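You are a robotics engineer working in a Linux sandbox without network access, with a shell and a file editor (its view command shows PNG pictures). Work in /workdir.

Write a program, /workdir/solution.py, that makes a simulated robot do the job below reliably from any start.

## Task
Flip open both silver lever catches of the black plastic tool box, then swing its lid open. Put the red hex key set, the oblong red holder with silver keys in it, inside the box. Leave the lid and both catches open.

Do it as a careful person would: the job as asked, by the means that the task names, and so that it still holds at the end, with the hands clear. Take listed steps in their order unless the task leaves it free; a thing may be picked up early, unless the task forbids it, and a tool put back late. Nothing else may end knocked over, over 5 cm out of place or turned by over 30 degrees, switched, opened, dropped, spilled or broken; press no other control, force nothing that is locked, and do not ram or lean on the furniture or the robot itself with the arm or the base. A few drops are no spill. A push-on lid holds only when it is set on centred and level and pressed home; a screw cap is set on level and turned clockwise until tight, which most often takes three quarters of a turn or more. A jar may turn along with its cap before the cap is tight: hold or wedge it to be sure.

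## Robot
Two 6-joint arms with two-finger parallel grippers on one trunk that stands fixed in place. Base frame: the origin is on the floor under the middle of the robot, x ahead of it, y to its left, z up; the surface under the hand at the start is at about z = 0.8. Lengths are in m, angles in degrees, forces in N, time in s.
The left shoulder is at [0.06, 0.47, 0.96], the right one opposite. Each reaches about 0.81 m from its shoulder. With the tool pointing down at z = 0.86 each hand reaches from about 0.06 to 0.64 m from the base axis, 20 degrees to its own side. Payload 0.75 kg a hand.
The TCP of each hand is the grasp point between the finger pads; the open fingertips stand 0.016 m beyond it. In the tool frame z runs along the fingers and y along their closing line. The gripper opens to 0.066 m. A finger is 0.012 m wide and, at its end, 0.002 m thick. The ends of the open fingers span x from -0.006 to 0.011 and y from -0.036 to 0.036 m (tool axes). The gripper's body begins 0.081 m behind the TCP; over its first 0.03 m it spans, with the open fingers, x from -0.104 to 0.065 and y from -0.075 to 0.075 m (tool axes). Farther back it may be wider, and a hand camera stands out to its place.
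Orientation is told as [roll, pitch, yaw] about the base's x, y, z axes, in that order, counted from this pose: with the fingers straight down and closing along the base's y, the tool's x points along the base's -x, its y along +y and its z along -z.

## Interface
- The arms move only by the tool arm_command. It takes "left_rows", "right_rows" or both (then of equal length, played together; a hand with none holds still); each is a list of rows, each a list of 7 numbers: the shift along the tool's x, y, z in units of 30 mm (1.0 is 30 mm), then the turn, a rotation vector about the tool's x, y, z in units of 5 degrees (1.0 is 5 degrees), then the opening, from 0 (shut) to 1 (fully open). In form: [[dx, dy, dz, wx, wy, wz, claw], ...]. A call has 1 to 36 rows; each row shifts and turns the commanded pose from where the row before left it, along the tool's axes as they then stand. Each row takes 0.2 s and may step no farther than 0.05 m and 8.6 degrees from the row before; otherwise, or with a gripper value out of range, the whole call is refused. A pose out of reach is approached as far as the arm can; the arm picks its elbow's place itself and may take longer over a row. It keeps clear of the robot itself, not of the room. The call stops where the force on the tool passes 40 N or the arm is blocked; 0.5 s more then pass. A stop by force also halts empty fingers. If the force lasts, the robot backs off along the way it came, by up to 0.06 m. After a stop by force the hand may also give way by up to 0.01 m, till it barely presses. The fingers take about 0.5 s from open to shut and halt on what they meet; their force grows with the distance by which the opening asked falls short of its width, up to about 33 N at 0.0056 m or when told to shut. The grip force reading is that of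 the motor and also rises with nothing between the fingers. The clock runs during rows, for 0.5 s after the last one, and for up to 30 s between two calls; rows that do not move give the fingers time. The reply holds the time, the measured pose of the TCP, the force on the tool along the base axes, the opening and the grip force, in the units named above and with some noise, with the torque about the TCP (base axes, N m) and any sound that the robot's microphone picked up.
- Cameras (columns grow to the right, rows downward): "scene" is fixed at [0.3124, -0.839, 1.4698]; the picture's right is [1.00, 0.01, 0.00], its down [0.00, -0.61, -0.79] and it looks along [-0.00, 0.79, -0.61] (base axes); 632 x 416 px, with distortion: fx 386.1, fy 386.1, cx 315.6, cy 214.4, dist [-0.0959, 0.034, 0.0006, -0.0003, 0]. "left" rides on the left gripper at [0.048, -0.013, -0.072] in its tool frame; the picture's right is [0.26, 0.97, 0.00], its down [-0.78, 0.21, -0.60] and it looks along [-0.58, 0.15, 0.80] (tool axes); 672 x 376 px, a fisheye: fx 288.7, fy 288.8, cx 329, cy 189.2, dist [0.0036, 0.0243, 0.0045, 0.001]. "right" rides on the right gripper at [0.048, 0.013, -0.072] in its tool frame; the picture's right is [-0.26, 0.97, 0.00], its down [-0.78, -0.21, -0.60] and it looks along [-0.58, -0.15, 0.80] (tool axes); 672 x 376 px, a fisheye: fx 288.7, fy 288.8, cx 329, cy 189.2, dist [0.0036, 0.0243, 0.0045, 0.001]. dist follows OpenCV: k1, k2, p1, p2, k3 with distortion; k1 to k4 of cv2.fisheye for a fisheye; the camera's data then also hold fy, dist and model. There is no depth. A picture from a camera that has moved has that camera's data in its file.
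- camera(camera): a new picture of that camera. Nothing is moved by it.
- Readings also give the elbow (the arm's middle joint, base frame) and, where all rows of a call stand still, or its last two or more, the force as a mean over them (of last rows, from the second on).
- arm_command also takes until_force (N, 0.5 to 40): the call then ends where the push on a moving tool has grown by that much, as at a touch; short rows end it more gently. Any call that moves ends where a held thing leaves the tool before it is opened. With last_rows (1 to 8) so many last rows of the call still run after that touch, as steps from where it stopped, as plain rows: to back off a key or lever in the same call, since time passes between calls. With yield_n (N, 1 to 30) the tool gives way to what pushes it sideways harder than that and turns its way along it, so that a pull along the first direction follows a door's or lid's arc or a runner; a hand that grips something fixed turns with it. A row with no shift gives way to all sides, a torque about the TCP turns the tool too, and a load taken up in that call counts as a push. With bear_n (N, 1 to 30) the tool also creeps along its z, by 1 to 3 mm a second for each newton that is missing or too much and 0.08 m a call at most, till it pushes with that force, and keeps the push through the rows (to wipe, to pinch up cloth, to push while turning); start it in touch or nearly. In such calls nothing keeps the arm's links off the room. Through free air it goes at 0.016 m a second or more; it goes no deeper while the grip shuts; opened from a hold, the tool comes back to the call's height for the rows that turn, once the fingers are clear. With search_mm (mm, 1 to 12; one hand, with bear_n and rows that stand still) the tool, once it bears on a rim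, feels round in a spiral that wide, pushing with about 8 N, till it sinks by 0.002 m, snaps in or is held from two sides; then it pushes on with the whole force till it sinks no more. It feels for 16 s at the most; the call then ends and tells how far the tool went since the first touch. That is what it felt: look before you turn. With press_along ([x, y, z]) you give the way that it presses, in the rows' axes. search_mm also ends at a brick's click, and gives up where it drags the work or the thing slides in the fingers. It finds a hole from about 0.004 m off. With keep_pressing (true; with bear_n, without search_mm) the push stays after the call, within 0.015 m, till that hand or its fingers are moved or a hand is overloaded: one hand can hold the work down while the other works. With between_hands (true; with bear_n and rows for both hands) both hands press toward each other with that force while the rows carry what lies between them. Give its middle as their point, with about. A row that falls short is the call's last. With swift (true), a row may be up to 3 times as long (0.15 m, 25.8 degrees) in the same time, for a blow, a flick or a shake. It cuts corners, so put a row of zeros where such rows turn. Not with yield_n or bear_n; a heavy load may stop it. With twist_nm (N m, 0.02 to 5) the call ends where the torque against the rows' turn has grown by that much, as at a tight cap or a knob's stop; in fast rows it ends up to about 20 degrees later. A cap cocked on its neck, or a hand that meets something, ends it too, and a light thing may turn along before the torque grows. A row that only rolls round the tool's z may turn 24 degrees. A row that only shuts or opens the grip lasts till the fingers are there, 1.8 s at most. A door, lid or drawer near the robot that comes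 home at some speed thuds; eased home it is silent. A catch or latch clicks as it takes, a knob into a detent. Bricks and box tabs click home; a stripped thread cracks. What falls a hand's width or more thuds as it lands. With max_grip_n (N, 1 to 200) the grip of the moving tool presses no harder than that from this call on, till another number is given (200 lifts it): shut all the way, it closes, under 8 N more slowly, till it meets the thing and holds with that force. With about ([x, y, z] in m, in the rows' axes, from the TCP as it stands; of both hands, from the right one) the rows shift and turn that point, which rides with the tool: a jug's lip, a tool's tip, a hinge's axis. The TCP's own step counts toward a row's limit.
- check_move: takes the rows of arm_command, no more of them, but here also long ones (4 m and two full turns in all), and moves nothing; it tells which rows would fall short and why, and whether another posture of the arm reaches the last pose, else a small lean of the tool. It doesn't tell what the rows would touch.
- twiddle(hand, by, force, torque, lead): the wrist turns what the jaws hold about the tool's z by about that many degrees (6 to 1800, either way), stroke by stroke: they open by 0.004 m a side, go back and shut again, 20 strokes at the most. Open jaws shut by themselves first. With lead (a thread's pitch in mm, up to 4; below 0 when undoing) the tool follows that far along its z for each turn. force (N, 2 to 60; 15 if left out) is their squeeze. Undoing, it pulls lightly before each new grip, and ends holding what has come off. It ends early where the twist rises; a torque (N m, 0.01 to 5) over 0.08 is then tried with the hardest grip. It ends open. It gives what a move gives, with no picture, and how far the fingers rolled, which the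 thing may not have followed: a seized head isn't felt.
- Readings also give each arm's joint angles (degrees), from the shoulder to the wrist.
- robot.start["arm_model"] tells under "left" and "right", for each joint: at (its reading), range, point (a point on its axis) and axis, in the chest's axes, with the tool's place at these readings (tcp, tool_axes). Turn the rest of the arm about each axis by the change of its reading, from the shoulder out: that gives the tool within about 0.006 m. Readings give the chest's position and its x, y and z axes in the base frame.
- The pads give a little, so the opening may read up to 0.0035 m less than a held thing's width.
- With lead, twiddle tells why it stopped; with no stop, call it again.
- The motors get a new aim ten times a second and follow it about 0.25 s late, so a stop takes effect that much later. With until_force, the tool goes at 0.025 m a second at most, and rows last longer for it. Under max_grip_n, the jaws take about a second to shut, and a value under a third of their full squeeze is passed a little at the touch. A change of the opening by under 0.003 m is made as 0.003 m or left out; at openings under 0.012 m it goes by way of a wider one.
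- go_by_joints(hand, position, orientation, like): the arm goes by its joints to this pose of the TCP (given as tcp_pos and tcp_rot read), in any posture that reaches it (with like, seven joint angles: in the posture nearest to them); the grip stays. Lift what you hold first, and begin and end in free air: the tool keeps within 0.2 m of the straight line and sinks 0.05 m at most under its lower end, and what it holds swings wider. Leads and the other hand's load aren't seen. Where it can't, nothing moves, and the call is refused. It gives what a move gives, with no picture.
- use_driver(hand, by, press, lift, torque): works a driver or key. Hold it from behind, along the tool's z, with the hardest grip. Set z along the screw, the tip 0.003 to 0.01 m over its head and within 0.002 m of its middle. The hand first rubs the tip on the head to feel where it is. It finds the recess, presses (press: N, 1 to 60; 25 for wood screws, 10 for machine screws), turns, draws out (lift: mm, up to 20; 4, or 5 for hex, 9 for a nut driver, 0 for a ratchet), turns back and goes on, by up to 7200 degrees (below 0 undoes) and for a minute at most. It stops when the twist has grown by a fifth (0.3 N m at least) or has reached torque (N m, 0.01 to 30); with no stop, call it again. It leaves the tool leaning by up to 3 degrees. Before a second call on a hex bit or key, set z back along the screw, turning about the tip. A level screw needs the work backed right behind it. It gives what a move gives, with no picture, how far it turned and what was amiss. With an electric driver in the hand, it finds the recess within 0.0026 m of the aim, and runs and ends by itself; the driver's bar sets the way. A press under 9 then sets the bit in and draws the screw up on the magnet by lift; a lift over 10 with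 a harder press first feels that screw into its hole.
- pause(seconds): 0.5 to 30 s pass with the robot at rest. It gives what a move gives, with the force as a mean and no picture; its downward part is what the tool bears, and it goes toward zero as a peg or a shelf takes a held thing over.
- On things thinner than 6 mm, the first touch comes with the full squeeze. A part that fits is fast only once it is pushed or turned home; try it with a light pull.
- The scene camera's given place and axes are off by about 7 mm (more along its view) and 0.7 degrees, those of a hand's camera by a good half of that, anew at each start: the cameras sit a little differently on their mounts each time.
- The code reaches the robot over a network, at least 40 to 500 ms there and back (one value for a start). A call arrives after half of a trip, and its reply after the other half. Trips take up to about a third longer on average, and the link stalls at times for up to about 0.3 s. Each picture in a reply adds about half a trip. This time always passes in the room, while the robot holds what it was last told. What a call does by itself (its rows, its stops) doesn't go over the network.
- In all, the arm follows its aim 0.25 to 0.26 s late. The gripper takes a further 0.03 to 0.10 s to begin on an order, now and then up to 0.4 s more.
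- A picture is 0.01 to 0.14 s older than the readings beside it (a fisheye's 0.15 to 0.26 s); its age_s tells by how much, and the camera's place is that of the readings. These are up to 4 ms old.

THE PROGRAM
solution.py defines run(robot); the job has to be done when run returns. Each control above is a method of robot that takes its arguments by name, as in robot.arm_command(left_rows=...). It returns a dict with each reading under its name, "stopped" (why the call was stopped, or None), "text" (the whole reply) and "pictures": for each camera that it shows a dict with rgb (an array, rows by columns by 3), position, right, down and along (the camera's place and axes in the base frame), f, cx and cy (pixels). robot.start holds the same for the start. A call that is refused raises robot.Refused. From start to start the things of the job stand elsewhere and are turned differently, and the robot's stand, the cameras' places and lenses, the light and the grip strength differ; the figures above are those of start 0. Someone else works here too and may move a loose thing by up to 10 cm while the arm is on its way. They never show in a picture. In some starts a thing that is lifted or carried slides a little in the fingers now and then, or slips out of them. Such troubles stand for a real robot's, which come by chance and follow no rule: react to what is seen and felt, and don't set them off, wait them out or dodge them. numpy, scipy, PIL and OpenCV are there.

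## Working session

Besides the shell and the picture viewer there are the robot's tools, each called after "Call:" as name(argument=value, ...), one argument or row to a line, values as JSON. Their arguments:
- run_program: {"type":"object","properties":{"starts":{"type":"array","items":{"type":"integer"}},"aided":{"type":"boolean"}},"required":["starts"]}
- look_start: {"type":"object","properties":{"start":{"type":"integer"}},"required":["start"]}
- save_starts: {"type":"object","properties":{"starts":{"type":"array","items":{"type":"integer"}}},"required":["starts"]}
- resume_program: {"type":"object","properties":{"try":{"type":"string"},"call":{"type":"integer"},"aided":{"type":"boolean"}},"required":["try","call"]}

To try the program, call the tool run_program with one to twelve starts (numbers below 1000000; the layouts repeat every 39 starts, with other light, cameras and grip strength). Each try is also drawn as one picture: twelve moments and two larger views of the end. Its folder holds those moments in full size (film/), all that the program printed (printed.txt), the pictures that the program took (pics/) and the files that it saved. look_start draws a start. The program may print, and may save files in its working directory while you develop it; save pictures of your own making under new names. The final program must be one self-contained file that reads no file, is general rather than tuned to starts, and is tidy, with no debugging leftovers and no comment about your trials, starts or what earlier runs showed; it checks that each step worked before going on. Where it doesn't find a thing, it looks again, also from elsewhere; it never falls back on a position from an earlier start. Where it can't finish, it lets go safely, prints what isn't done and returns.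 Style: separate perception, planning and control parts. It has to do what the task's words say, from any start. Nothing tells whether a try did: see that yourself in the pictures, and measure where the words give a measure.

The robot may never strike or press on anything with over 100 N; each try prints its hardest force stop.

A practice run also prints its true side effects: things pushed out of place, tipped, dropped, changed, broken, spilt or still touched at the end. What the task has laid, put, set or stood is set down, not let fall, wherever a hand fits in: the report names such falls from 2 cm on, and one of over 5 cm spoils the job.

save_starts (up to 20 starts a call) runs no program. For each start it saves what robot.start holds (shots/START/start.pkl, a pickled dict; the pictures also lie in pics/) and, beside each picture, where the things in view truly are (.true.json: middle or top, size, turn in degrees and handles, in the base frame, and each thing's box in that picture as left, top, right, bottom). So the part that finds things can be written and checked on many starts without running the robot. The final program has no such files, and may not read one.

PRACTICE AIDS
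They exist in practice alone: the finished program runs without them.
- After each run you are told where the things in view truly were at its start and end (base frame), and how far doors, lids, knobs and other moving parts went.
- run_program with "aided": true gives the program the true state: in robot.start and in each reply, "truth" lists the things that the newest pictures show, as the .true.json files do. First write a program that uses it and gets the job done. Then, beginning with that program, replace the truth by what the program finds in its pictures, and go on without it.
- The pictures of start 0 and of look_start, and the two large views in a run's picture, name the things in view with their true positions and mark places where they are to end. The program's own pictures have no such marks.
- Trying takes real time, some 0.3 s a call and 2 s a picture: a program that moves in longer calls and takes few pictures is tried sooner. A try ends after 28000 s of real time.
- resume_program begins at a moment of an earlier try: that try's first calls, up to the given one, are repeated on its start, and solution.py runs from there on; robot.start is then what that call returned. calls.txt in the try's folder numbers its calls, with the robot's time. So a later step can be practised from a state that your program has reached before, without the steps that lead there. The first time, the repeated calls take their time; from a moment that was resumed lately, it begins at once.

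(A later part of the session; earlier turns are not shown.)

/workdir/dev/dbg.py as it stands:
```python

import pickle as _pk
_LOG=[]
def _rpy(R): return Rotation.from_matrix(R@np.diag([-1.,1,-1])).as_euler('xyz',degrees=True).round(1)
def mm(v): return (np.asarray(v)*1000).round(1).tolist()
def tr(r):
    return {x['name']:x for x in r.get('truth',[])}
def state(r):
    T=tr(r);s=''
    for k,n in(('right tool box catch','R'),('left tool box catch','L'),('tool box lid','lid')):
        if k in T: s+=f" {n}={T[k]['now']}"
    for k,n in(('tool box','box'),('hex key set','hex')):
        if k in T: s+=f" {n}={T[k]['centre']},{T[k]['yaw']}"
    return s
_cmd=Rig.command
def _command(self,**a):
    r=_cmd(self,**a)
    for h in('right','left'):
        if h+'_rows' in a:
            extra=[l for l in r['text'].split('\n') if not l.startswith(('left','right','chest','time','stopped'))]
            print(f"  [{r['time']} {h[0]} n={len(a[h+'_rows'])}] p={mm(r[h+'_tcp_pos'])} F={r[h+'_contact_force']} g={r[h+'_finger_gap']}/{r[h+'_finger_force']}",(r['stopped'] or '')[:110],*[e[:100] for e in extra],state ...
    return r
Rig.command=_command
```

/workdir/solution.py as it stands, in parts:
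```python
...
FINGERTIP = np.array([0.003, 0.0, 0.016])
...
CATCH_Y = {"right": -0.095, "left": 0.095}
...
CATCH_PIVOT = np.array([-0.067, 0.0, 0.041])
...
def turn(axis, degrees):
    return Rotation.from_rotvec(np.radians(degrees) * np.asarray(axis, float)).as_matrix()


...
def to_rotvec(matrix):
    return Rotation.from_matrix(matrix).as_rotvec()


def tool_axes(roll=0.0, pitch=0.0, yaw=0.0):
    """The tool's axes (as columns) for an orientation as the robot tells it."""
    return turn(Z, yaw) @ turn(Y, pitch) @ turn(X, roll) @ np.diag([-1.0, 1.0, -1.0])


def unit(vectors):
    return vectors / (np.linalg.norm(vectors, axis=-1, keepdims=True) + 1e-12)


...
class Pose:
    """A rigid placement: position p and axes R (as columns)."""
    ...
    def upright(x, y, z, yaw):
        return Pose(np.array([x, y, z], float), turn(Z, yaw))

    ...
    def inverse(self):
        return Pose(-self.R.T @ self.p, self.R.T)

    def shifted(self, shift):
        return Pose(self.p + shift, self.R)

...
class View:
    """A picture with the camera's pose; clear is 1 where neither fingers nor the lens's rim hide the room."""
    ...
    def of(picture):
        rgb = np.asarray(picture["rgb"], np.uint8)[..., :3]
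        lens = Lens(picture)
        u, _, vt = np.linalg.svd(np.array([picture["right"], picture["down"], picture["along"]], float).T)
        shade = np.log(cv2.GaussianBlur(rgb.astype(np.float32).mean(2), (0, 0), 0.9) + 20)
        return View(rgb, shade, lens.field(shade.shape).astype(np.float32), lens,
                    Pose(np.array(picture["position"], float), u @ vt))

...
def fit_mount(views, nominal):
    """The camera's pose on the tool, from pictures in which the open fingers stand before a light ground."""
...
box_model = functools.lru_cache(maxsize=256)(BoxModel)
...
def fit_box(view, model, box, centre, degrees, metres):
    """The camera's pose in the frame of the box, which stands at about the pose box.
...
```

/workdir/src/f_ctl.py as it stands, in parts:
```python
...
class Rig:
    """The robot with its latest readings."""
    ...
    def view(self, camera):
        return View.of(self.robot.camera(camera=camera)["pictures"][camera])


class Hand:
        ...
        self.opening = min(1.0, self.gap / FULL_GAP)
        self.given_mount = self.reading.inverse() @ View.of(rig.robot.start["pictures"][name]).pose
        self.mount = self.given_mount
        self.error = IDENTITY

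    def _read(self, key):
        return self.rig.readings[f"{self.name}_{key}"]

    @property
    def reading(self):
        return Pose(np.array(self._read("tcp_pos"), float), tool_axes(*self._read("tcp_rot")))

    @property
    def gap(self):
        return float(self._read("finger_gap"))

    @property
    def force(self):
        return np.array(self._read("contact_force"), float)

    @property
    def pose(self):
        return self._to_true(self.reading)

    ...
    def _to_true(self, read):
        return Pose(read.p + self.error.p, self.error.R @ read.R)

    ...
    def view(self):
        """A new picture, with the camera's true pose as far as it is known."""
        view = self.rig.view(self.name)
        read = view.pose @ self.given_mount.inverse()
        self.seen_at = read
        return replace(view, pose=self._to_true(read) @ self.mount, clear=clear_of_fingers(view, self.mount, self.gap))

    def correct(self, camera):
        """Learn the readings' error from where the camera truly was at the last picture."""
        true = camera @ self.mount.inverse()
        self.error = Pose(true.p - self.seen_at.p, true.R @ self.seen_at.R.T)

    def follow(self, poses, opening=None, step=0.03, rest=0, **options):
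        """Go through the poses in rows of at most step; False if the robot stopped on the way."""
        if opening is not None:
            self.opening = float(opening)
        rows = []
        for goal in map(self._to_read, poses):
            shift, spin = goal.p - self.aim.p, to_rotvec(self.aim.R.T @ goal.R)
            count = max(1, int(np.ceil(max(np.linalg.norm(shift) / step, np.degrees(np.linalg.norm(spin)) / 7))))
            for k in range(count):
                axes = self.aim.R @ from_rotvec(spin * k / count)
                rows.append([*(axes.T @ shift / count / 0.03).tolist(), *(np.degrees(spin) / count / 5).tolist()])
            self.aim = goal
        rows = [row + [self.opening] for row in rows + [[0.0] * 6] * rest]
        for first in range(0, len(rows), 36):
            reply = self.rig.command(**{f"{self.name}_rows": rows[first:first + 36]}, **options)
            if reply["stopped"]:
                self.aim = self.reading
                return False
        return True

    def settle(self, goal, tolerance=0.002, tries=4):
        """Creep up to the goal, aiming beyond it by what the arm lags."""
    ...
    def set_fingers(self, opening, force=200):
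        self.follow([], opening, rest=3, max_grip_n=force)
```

View /workdir/view/a.png

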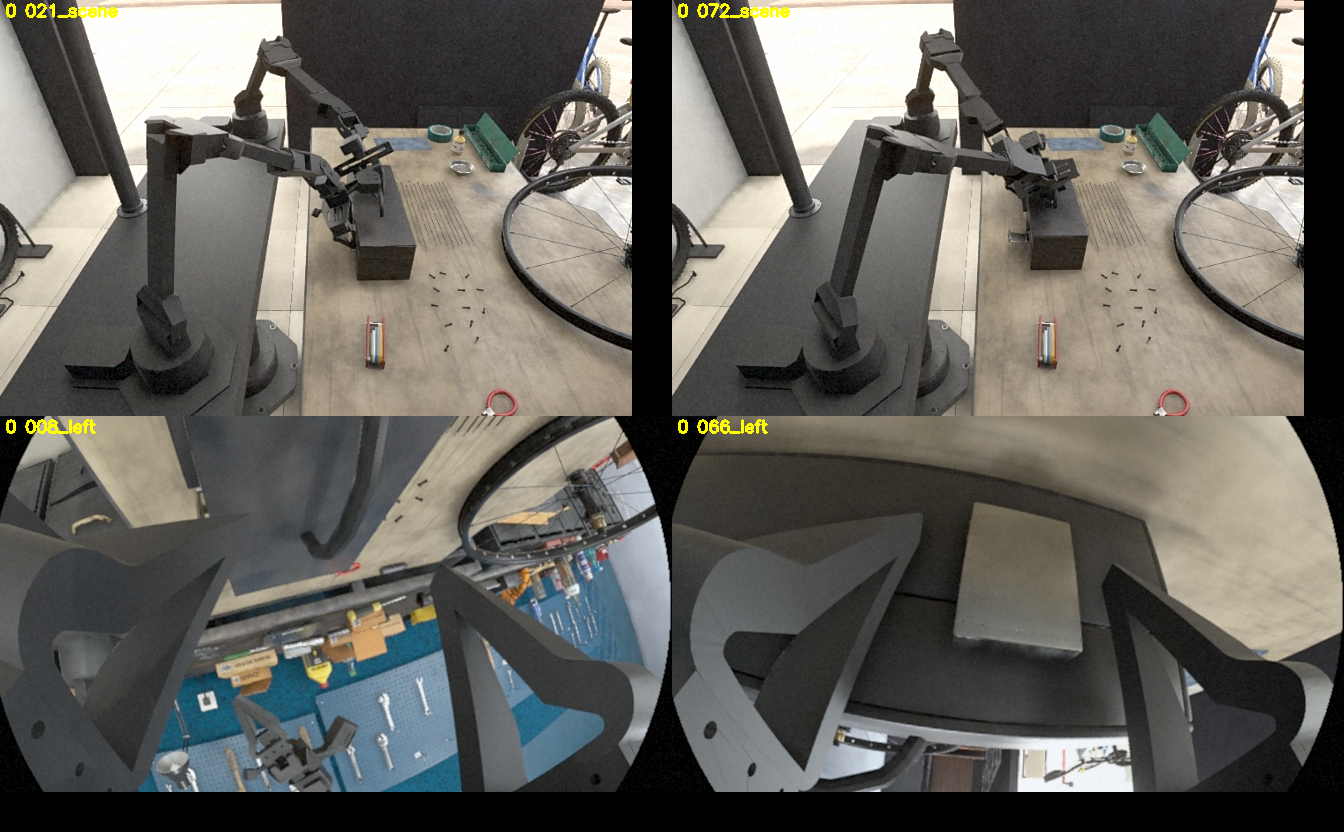

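```bash
cd /workdir; python - <<'E'
s=open('src/f_ctl.py').read()
old=s[s.index('    def correct(self, camera):'):s.index('    def follow(')]
new='''    def correct(self, motion):
        """Take in that the hand, at the last picture, truly stood moved by this much."""
        true = motion @ self._to_true(self.seen_at)
        self.error = Pose(true.p - self.seen_at.p, true.R @ self.seen_at.R.T)

'''
s=s.replace(old,new)
s=s.replace('''    def _read(self, key):''','''    @property
    def target(self):
        """The true pose that the arm was last told to take."""
        return self._to_true(self.aim)

    def _read(self, key):''')
open('src/f_ctl.py','w').write(s)
s=open('dev/dbg.py').read()
s=s.replace("""extra=[l for l in r['text'].split('\\n') if not l.startswith(('left','right','chest','time','stopped'))]""",
"""extra=[l for l in r['text'].split('\\n') if not l.startswith(('chest','time','stopped')) and not any(k in l.split(':')[0] for k in('tcp_','_force','mean force','torque','finger_','joint','elbow'))]""")
s=s.replace("e[:100]","e[:160]")
s=s.replace("p={mm(r[h+'_tcp_pos'])} F","p={mm(r[h+'_tcp_pos'])} lag={mm(self.hands[h].aim.p-r[h+'_tcp_pos'])} F")
s=s.replace("""s+=f" {n}={T[k]['centre']},{T[k]['yaw']}\"""","""s+=f" {n}={[round(1000*v) for v in T[k]['centre']]},{T[k]['yaw']:.0f}\"""")
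s+='''
import builtins as _b
def print(*a): _b.print(' '.join(map(str,a)).replace(', ',','))
'''
open('dev/dbg.py','w').write(s)
E
cat > dev/e5.py <<'E'
def at_tip(point,R): return Pose(np.asarray(point)-R@FINGERTIP,R)
def calib(hand):
    views=[View.of(hand.rig.robot.start['pictures'][hand.name])]
    hand.follow([Pose(np.array([0.33,hand.side*0.36,1.10]),tool_axes(0,0,0)),Pose(np.array([0.36,hand.side*.36,1.02]),tool_axes(0,20,0))],1,rest=2);views.append(hand.view())
    f=fit_mount(views,hand.given_mount);hand.mount=f.pose;print('mount',hand.name,mm(f.pose.p-hand.given_mount.p),round(f.quality,2))
class J: pass
def look(j,hand,deg=2,m=0.008,tag='',first=False):
    v=hand.view();f=fit_box(v,box_model(**j.state),j.box,hand.pose.p,deg,m)
    if not first:
        app=v.pose@f.pose.inverse();tcp=app.inverse()(hand.pose.p);R=turn(Z,app.yaw);p=hand.pose.p-R@tcp
        j.box=Pose(np.r_[p[:2],j.box.p[2]],R)
    hand.correct(j.box@f.pose@v.pose.inverse())
    print('look',tag,round(f.quality,2),round(f.support),'box',mm(j.box.p),round(j.box.yaw,1),'err',mm(hand.error.p),np.degrees(to_rotvec(hand.error.R)).round(1),'tip',mm(j.box.inverse()(hand.pose(FINGERTIP))),_rpy(hand.pose.R))
def home(hand): return Pose(np.array([.33,hand.side*.25,1.05]),tool_axes(0,0,0))
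def prep(robot):
    j=J();j.rig=rig=Rig(robot);j.state={}
    for h in rig.hands.values(): calib(h)
    b=tr(robot.start)['tool box']['centre'];j.box=Pose.upright(b[0],b[1],.8,0)
    for h in rig.hands.values():
        h.follow([j.box@Pose(np.array([-.10,h.side*.09,.27]),tool_axes(0,5,0))],rest=2);look(j,h,3,.008,'first',True);h.follow([home(h)])
    return j
def hold(j,name):
    hand=j.rig.hands[name];s=hand.side
    z=unit(np.array([.30,-s*.52,-.80]));y=unit(np.cross(z,Y));R=np.stack([np.cross(y,z),y,z],1)
    if R[1,0]*s>0: R=R*[-1,-1,1]
    g=Pose(np.array([0,s*.02,.144])+.002*z,R)
    hand.follow([j.box@g.shifted(-.10*z+[0,0,.03]),j.box@g.shifted(-.05*z)],1,rest=2);look(j,hand,2.5,.008,'hold')
    hand.settle(j.box@g,.003);hand.set_fingers(0)
    p0=hand.pose.p;trail=[hand.target]
    for k in range(7):
        drift=(hand.pose.p-p0)*[1,1,0]
        hand.follow([hand.target.shifted(-drift+[0,0,-.009])],step=.005);trail.append(hand.target)
        if hand.force[2]>22: break
    return trail
def unhold(j,name,trail):
    hand=j.rig.hands[name];hand.follow(trail[::-1],step=.01,rest=1);hand.set_fingers(1)
    hand.follow([hand.pose.shifted(-.08*hand.pose.R[:,2]+[0,0,.02]),home(hand)])
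def catch(j,name):
    rig=j.rig;hand=rig.hands[name];y=CATCH_Y[name];other='left' if name=='right' else 'right'
    trail=hold(j,other)
    g=at_tip([-.0705,y,.075],tool_axes(0,-20,0))
    hand.follow([j.box@g.shifted([-.06,hand.side*.08,.07]),j.box@g.shifted([-.035,0,.04])],1,rest=2);look(j,hand,2.5,.01,'far')
    hand.follow([(j.box@g.shifted([-.008,0,.012])).shifted(hand.lag)],step=.012,rest=2);look(j,hand,1.5,.005,'near')
    hand.settle(j.box@g,.0015);look(j,hand,1,.003,'at')
    hand.settle(j.box@g,.0015);rig.view('scene')
    hand.set_fingers(0)
    start=hand.pose;arm=j.box.inverse()(start(FINGERTIP))*[0,0,1]+[-.075,0,.004]-CATCH_PIVOT;lead=.012;last=0
    for k in range(30):
        now=arm+j.box.R.T@(hand.pose.p-start.p);ang=np.degrees(np.arctan2(-now[0],now[2])-np.arctan2(-arm[0],arm[2]))
        if ang-last<4: lead+=.004
        print('   ang',round(ang),'r',mm(np.hypot(now[0],now[2])),'lead',mm(lead),'other',mm(rig.readings[other+'_tcp_pos']),rig.readings[other+'_contact_force'])
        if (ang>70 and ang-last<1.5) or lead>.055: break
        last=ang;r=turn(-Y,ang)@arm;t=unit(np.cross(-Y,turn(-Y,ang+10)@arm))
        if not hand.follow([start.shifted(j.box.R@(r-arm+lead*t))],step=.006): break
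    hand.follow([Pose(hand.pose.p,start.R)],step=.01)
    hand.set_fingers(1)
    hand.follow([hand.pose.shifted([-.02,0,.06])],rest=2);j.state[name]=80;look(j,hand,1.5,.008,'after')
    hand.follow([hand.pose.shifted([0,hand.side*.1,.03]),home(hand)])
    unhold(j,other,trail)
def run(robot):
    j=prep(robot)
    for name in('right','left'): catch(j,name)
E
cat > dev/p.sh <<'E'
#!/bin/bash
# p.sh run from to
sed 's/ hex=.*//; s/ lid=-0.0//; s/\.\([0-9]\)\([],]\)/\2/g' /workdir/runs/$1*/printed.txt | sed -n "${2:-1},${3:-999}p" | cut -c1-${4:-170}
E
chmod +x dev/p.sh; cat src/[a-f]_*.py dev/dbg.py dev/e5.py > solution.py
```

```text
(no output)
```

Call:
run_program(
  starts=[0],
  aided=true,
)

```text
start 0: the program ran to its end; ended at 164 s after 117 calls; force stops 1, the hardest at 40 N; side effects: tool case was pushed out of place; spoke was pushed out of place; picture: runs/007_start0/film.png
truly, at the start (base frame, m): left tool box catch middle [0.378, 0.045, 0.865], turned to 0.0 degrees (shut 0.0, open 80.0); right tool box catch middle [0.378, -0.145, 0.865], turned to 0.0 degrees (shut 0.0, open 80.0); tool box lid middle [0.448, -0.05, 0.9], turned to -0.0 degrees (shut 0.0, open 105.0); hex key set middle [0.427, -0.404, 0.814], turned 84.0 degrees; tool box middle [0.45, -0.05, 0.837], turned -90.0 degrees; shop rag middle [0.625, 0.452, 0.801], its own corners [[0.521, 0.494, 0.801], [0.522, 0.494, 0.803], [0.721, 0.503, 0.802], [0.72, 0.506, 0.801]], 52% lying open
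truly, at the end (base frame, m): left tool box catch middle [0.49, 0.057, 0.865], turned to 0.0 degrees (shut 0.0, open 80.0); right tool box catch middle [0.425, -0.123, 0.839], turned to 80.0 degrees (shut 0.0, open 80.0); tool box lid middle [0.534, -0.052, 0.902], turned to -0.0 degrees (shut 0.0, open 105.0); hex key set middle [0.427, -0.404, 0.814], turned 84.0 degrees; tool box middle [0.537, -0.053, 0.839], turned -104.0 degrees; spoke middle [0.584, 0.042, 0.801], turned -2.0 degrees; shop rag middle [0.625, 0.452, 0.801], its own corners [[0.521, 0.494, 0.801], [0.522, 0.494, 0.803], [0.721, 0.503, 0.802], [0.72, 0.506, 0.801]], 52% lying open
truly, parts that move: left tool box catch turns from 0 (shut) to 80 (open) degrees: 0 at the start, 0 to 0 on the way, 0 at the end; right tool box catch turns from 0 (shut) to 80 (open) degrees: 0 at the start, 0 to 80 on the way, 80 at the end; tool box lid turns from 0 (shut) to 105 (open) degrees: -0 at the start, -0 to 0.4 on the way, -0 at the end
,-8.5,-32.2] F=[1.7,-2.6,6.0] g=0.0/25.3  stops so far: 1,the hardest at 40 N  R=80.0 L=0.0 lid=-0.0 box=[544,-56,840],-104 hex=[427,-404,814],84
   ang 49 r 47.0 lead 52.0 other [483.1,-70.5,917.5] [6.1,-2.0,18.5]
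  [144.4 l n=3] p=[376.0,42.9,861.8] lag=[-23.7,-7.1,-31.9] F=[0.1,-1.4,5.6] g=0.0/25.7  stops so far: 1,the hardest at 40 N  R=80.0 L=0.0 lid=-0.0 box=[544,-56,840],-104 hex=[427,-404,814],84
   ang 66 r 37.5 lead 52.0 other [483.1,-70.5,917.5] [6.3,-2.0,18.2]
  [145.9 l n=4] p=[385.4,46.6,842.5] lag=[-23.5,-10.0,-29.8] F=[-6.7,12.1,4.0] g=0.0/25.7  stops so far: 1,the hardest at 40 N  R=80.0 L=0.0 lid=-0.0 box=[544,-56,840],-104 hex=[427,-404,814],84
   ang 101 r 28.5 lead 52.0 other [483.1,-70.5,917.5] [6.4,-3.3,17.6]
  [147.9 l n=7] p=[416.9,48.4,820.5] lag=[-23.2,-9.2,-29.8] F=[-8.8,13.5,3.4] g=0.0/25.7  stops so far: 1,the hardest at 40 N  R=80.0 L=0.0 lid=-0.0 box=[544,-56,840],-104 hex=[427,-404,814],84
   ang -181 r 32.3 lead 56.0 other [483.0,-70.5,917.5] [6.5,-2.9,18.3]
  [149.4 l n=4] p=[436.2,62.7,829.8] lag=[-19.3,-14.3,-9.3] F=[-0.5,1.2,-8.2] g=0.0/25.9  stops so far: 1,the hardest at 40 N  R=80.0 L=0.0 lid=-0.0 box=[544,-56,840],-104 hex=[427,-404,814],84
  [151.0 l n=3] p=[437.1,62.5,832.5] lag=[-20.2,-14.1,-12.0] F=[5.2,-7.3,-6.1] g=0.066/0.1  stops so far: 1,the hardest at 40 N  R=80.0 L=0.0 lid=-0.0 box=[544,-56,840],-104 hex=[427,-404,814],84
  [152.7 l n=5] p=[435.9,76.9,905.0] lag=[-18.8,-14.4,-12.5] F=[9.5,-13.3,-4.0] g=0.066/0.1  stops so far: 1,the hardest at 40 N  R=80.0 L=0.0 lid=-0.0 box=[544,-56,840],-104 hex=[427,-404,814],84
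look after 0.15 8 box [474.8,-48.9,800.0] 5.4 err [-6.2,-4.6,-4.9] [-0.7  6.5  0.5] tip [-29.6,123.7,84.4] [ -6.9 -23.9  16.5]
  [156.0 l n=11] p=[337.2,271.9,1058.9] lag=[-1.0,-17.3,-4.0] F=[1.0,0.0,-6.9] g=0.066/0.1  stops so far: 1,the hardest at 40 N  R=80.0 L=0.0 lid=-0.0 box=[544,-56,840],-104 hex=[427,-404,814],84
  [158.0 r n=7] p=[471.7,-62.7,921.7] lag=[2.2,2.6,3.8] F=[-11.7,-10.6,-3.1] g=0.0/25.2  stops so far: 1,the hardest at 40 N  R=80.0 L=0.0 lid=-0.0 box=[537,-53,839],-104 hex=[427,-404,814],84
  [159.7 r n=3] p=[472.2,-62.0,923.2] lag=[1.7,1.9,2.3] F=[-10.6,-9.1,-2.2] g=0.0656/0.0  stops so far: 1,the hardest at 40 N  R=80.0 L=0.0 lid=-0.0 box=[537,-53,839],-104 hex=[427,-404,814],84
  [163.7 r n=17] p=[339.0,-255.6,1029.5] lag=[-1.9,-0.5,5.8] F=[13.3,8.2,3.3] g=0.0656/0.0  stops so far: 1,the hardest at 40 N  R=80.0 L=0.0 lid=-0.0 box=[537,-53,839],-104 hex=[427,-404,814],84
```

```bash
cd /workdir; ls; ls src dev runs; cat src/a_head.py src/b_cam.py
```

```text
dev
pics
runs
shots
solution.py
src
start0
view
dev:
ba.py
base.py
boxm.py
cam.py
cams003.pkl
crop.py
dbg.py
e1.py
e2.py
e3.py
e4.py
e5.py
edge.py
fing.py
fing2.py
fit1.py
lib.py
mont.py
mounts.pkl
ov1.py
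p.sh
summ.py
t_handle.py
t_scene.py

runs:
003_start0
004_start0
005_start0
006_start0
007_start0

src:
a_head.py
b_cam.py
c_box.py
f_ctl.py
"""Open the tool box (both catches, then the lid) and lay the hex key set inside it.

The arms' readings are good to some millimetres but are off by several degrees, so all work
is guided by wire models fitted to the pictures: the fingers tell how a hand's camera sits on
its mount, and the box tells where the hand truly is.
"""
import functools
import itertools
from dataclasses import dataclass, replace

import cv2
import numpy as np
from scipy.spatial.transform import Rotation

X, Y, Z = np.eye(3)
BENCH_Z = 0.80

# The gripper, in tool axes.
FULL_GAP = 0.066
FINGERTIP = np.array([0.003, 0.0, 0.016])

# The box, in its own frame: the origin is under its middle, x points from the catches to the hinge.
HALF_DEPTH, HALF_LENGTH, RIM_Z, TOP_Z, WALL = 0.0625, 0.17, 0.0705, 0.110, 0.003
HINGE = np.array([0.064, 0.0, 0.070])
LID_OPEN = 105.0
LIP_X, LIP_HALF_WIDTH, LIP_Z = -0.074, 0.035, (0.074, 0.080)
CATCH_Y = {"right": -0.095, "left": 0.095}
CATCH_X, CATCH_HALF_WIDTH, CATCH_Z = -0.0763, 0.018, (0.0375, 0.0885)
CATCH_PIVOT = np.array([-0.067, 0.0, 0.041])
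CATCH_OPEN = 80.0

# The hex key set: length, width, height.
KEYS_SIZE = np.array([0.105, 0.036, 0.028])


class Unfinished(Exception):
    """A step of the job could not be done."""


# ======================================================================================
# Geometry
# ======================================================================================

def turn(axis, degrees):
    return Rotation.from_rotvec(np.radians(degrees) * np.asarray(axis, float)).as_matrix()


def from_rotvec(vector):
    return Rotation.from_rotvec(vector).as_matrix()


def to_rotvec(matrix):
    return Rotation.from_matrix(matrix).as_rotvec()


def tool_axes(roll=0.0, pitch=0.0, yaw=0.0):
    """The tool's axes (as columns) for an orientation as the robot tells it."""
    return turn(Z, yaw) @ turn(Y, pitch) @ turn(X, roll) @ np.diag([-1.0, 1.0, -1.0])


def unit(vectors):
    return vectors / (np.linalg.norm(vectors, axis=-1, keepdims=True) + 1e-12)


def wrap(degrees, period=360.0):
    return (degrees + period / 2) % period - period / 2


def grid(*ranges):
    return np.array(list(itertools.product(*ranges)), float)


@dataclass(frozen=True)
class Pose:
    """A rigid placement: position p and axes R (as columns)."""
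    p: np.ndarray
    R: np.ndarray

    @staticmethod
    def upright(x, y, z, yaw):
        return Pose(np.array([x, y, z], float), turn(Z, yaw))

    @staticmethod
    def about(point, rotation):
        return Pose(point - rotation @ point, rotation)

    @property
    def yaw(self):
        return float(np.degrees(np.arctan2(self.R[1, 0], self.R[0, 0])))

    def __matmul__(self, other):
        return Pose(self.p + self.R @ other.p, self.R @ other.R)

    def __call__(self, points):
        return np.asarray(points) @ self.R.T + self.p

    def inverse(self):
        return Pose(-self.R.T @ self.p, self.R.T)

    def shifted(self, shift):
        return Pose(self.p + shift, self.R)

    def nudged(self, change, centre):
        """Turned by the rotation vector change[:3] about centre, then shifted by change[3:]."""
        return (Pose.about(centre, from_rotvec(change[:3])) @ self).shifted(change[3:])


IDENTITY = Pose(np.zeros(3), np.eye(3))


# ======================================================================================
# Perception: cameras and edge matching
# ======================================================================================

class Lens:
    """Maps between points in a camera's frame and its pixels."""

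    def __init__(self, picture):
        self.focal = np.array([picture["f"], picture.get("fy", picture["f"])], float)
        self.centre = np.array([picture["cx"], picture["cy"]], float)
        self.dist = np.array(picture.get("dist", np.zeros(5)), float)
        self.fisheye = picture.get("model") == "fisheye"

    def project(self, points):
        """Pixels of the points; those outside the field of view land far off the picture."""
        k = self.dist
        side = np.hypot(points[..., 0], points[..., 1]) + 1e-12
        angle = np.arctan2(side, points[..., 2])
        if self.fisheye:
            a2 = angle ** 2
            scale = angle * (1 + a2 * (k[0] + a2 * (k[1] + a2 * (k[2] + a2 * k[3])))) / side
            flat = points[..., :2] * scale[..., None]
        else:
            depth = np.maximum(points[..., 2], 1e-6)
            x, y = points[..., 0] / depth, points[..., 1] / depth
            r2 = x * x + y * y
            scale = 1 + r2 * (k[0] + r2 * (k[1] + r2 * k[4]))
            flat = np.stack([x * scale + 2 * k[2] * x * y + k[3] * (r2 + 2 * x * x),
                             y * scale + k[2] * (r2 + 2 * y * y) + 2 * k[3] * x * y], -1)
        inside = angle < (1.7 if self.fisheye else 1.0)
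        return np.where(inside[..., None], flat * self.focal + self.centre, -1e4)

    def field(self, shape):
        """True where the picture is lit by the lens."""
        rows, columns = np.indices(shape)
        radius = np.hypot((columns - self.centre[0]) / self.focal[0], (rows - self.centre[1]) / self.focal[1])
        return radius < (1.12 if self.fisheye else np.inf)


@dataclass(frozen=True)
class View:
    """A picture with the camera's pose; clear is 1 where neither fingers nor the lens's rim hide the room."""
    rgb: np.ndarray
    shade: np.ndarray
    clear: np.ndarray
    lens: Lens
    pose: Pose

    @staticmethod
    def of(picture):
        rgb = np.asarray(picture["rgb"], np.uint8)[..., :3]
        lens = Lens(picture)
        u, _, vt = np.linalg.svd(np.array([picture["right"], picture["down"], picture["along"]], float).T)
        shade = np.log(cv2.GaussianBlur(rgb.astype(np.float32).mean(2), (0, 0), 0.9) + 20)
        return View(rgb, shade, lens.field(shade.shape).astype(np.float32), lens,
                    Pose(np.array(picture["position"], float), u @ vt))

    def pixels(self, points):
        return self.lens.project((points - self.pose.p) @ self.pose.R)

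    def sees(self, pixels):
        return sample(self.clear, pixels) > 0.99

    def seen_from(self, frame):
        """The same view with the camera's pose told in another frame."""
        return replace(self, pose=frame.inverse() @ self.pose)


def sample(image, pixels):
    """Interpolated values of the image at the pixels; zero off the picture."""
    flat = pixels.reshape(-1, 2).astype(np.float32)
    padded = np.zeros((len(flat) // 1024 + 1, 1024, 2), np.float32)
    padded.reshape(-1, 2)[:len(flat)] = flat
    values = cv2.remap(image, padded, None, cv2.INTER_LINEAR)
    return values.reshape(-1, *image.shape[2:])[:len(flat)].reshape(pixels.shape[:-1] + image.shape[2:])


# What the picture does across an edge, going outward from the face that is seen.
BRIGHTENS, DARKENS, CHANGES, DARK_LINE = 1, -1, 0, 2


@dataclass(frozen=True)
class Outline:
    """Points on the edges that a camera should see, with their direction, outward side and look."""
    points: np.ndarray
    tangents: np.ndarray
    outward: np.ndarray
    looks: np.ndarray

    def where(self, keep):
        return Outline(self.points[keep], self.tangents[keep], self.outward[keep], self.looks[keep])

    def visible_in(self, view):
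        return self.where(view.sees(view.pixels(self.points)))

    def project(self, view):
        """The points' pixels and the outward normals of the edges there."""
        pixels = view.pixels(self.points)
        along = view.pixels(self.points + 1e-4 * self.tangents) - pixels
        normals = unit(along[:, ::-1] * [1, -1])
        side = ((view.pixels(self.points + 1e-4 * self.outward) - pixels) * normals).sum(1)
        return pixels, normals * np.where(side < 0, -1, 1)[:, None]


def match_edges(view, outline, spread):
    """For each point: how far along its normal a fitting edge lies (pixels), and how well it fits (0 to 1)."""
    pixels, normals = outline.project(view)
    steps = np.arange(-2.5 * spread - 3, 2.5 * spread + 3.01, 0.5)
    across = pixels[:, None] + steps[None, :, None] * normals[:, None]
    along = (normals[:, ::-1] * [1, -1])[:, None]
    profile = sum(sample(view.shade, across + k * along) for k in (-2, 0, 2)) / 3
    rise = profile[:, 5:-3] - profile[:, 3:-5]
    dip = np.minimum(profile[:, :-8], profile[:, 8:]) - profile[:, 4:-4]
    looks = outline.looks[:, None]
    strength = np.select([looks == CHANGES, looks == DARK_LINE], [abs(rise), dip], rise * looks).clip(0)
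    before, here, after = strength[:, :-2], strength[:, 1:-1], strength[:, 2:]
    peak = (here >= before) & (here > after) & view.sees(across[:, 5:-5])
    offset = steps[5:-5] + peak * 0.25 * (before - after) / np.minimum(before - 2 * here + after, -1e-6)
    weight = peak * here ** 2 / (here ** 2 + 0.08 ** 2) * np.exp(-0.5 * (offset / spread) ** 2)
    best = weight.argmax(1)[:, None]
    return np.take_along_axis(offset, best, 1)[:, 0], np.take_along_axis(weight, best, 1)[:, 0]


def rough_changes(view, outline, changes, centre, count):
    """Of the candidate changes of the camera's pose, the few distinct ones that best line up the outline."""
    outline = outline.where(abs(outline.looks) == 1)
    normals = outline.project(view)[1] * outline.looks[:, None]
    slope = np.dstack(np.gradient(cv2.GaussianBlur(view.shade, (0, 0), 2.5))[::-1]) * view.clear[..., None]
    rotations = Rotation.from_rotvec(changes[:, :3]).as_matrix()
    pixels = view.pixels((outline.points - centre - changes[:, None, 3:]) @ rotations + centre)
    scores = np.tanh((sample(slope, pixels) * normals).sum(-1) / 0.04).sum(1)
    chosen = []
    for index in np.argsort(-scores)[:300]:
        if all(np.median(np.linalg.norm(pixels[index] - pixels[other], axis=1)) > 7 for other in chosen):
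            chosen.append(index)
    return changes[chosen[:count]]


@dataclass(frozen=True)
class Fit:
    """A camera's pose in a model's frame, with the share and the number of edge points that agree."""
    pose: Pose
    quality: float
    support: float


def fit_camera(view, outline_from, change, centre, doubt, spreads=(6, 5, 4, 3, 2, 2, 1.5, 1.5)):
    """Move the camera till a model's edges lie on the picture's.

    outline_from gives the model's outline for a camera position; change is the first guess of the
    move (see Pose.nudged) and doubt the standard error of the view's pose in the same six terms.
    """
    def moved(by):
        return replace(view, pose=view.pose.nudged(by, centre))

    stiffness = 1 / np.asarray(doubt) ** 2
    for spread in spreads:
        current = moved(change)
        outline = outline_from(current.pose.p).visible_in(current)
        if len(outline.points) < 12:
            return Fit(view.pose, 0.0, 0.0)
        offset, weight = match_edges(current, outline, spread)
        pixels, normals = outline.project(current)
        jacobian = np.stack([((moved(change + 1e-5 * axis).pixels(outline.points) - pixels) * normals).sum(1) / 1e-5
                             for axis in np.eye(6)], 1)
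        weighted = jacobian.T * weight / spread ** 2
        change = change + np.linalg.solve(weighted @ jacobian + np.diag(stiffness),
                                          weighted @ offset - stiffness * change)
    return Fit(moved(change).pose, float(weight.mean()), float(weight.sum()))


def pose_doubt(degrees, metres):
    return np.r_[[np.radians(degrees)] * 3, [metres] * 3]


def spaced(start, end, count):
    start, end = np.asarray(start, float), np.asarray(end, float)
    return start + ((np.arange(count) + 0.5) / count)[:, None] * (end - start)


# ======================================================================================
# Perception: the fingers
# ======================================================================================

def finger_outline():
    """The edges near the tips of the open fingers, in the tool's frame."""
    edges = []
    for side in (-1, 1):
        inner = side * FULL_GAP / 2
        back, front = [-0.002, inner, 0.016], [0.0077, inner, 0.016]
        edges += [(back, [-0.0096, inner, -0.025], -X, 18),
                  (back, front, Z, 8),
                  ([0.0077, inner + side * 0.001, 0.016], [0.018, inner + side * 0.012, -0.025], side * Y, 18)]
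    return Outline(np.vstack([spaced(a, b, n) for a, b, _, n in edges]),
                   np.vstack([[unit(np.subtract(b, a))] * n for a, b, _, n in edges]),
                   np.vstack([[out] * n for _, _, out, n in edges]),
                   np.full(sum(edge[3] for edge in edges), BRIGHTENS))


def fit_mount(views, nominal):
    """The camera's pose on the tool, from pictures in which the open fingers stand before a light ground."""
    view = replace(views[0], shade=np.max([v.shade for v in views], axis=0), pose=nominal)
    outline = finger_outline()
    span = np.arange(-0.012, 0.0121, 0.0015)
    changes = grid([0], [0], [0], span, span, 1.3 * span)
    fits = [fit_camera(view, lambda eye: outline, change, nominal.p, pose_doubt(0.3, 0.004), (4, 3, 2, 2, 1.5, 1.5))
            for change in rough_changes(view, outline, changes, nominal.p, 3)]
    return max(fits, key=lambda fit: fit.support)


def clear_of_fingers(view, mount, gap):
    """The view's clear part without the fingers, which stand gap apart."""
    sections = [(0.016, -0.002, 0.0077, 0.001), (-0.010, -0.007, 0.0143, 0.008), (-0.038, -0.013, 0.022, 0.017),
                (-0.050, -0.016, 0.030, 0.020), (-0.064, -0.020, 0.031, 0.024), (-0.082, -0.022, 0.026, 0.030)]
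    covered = np.zeros(view.shade.shape, np.uint8)
    for side in (-1, 1):
        for pair in zip(sections, sections[1:]):
            corners = np.array([[x, side * (gap / 2 + y), z] for z, x0, x1, thick in pair
                                for x in (x0, x1) for y in (0, thick)])
            pixels = view.lens.project(mount.inverse()(corners))
            pixels = pixels[pixels[:, 0] > -1e3]
            if len(pixels) > 2:
                cv2.fillConvexPoly(covered, cv2.convexHull(np.int32(pixels)), 1)
    return view.clear * (1 - cv2.dilate(covered, np.ones((11, 11), np.uint8)))
```

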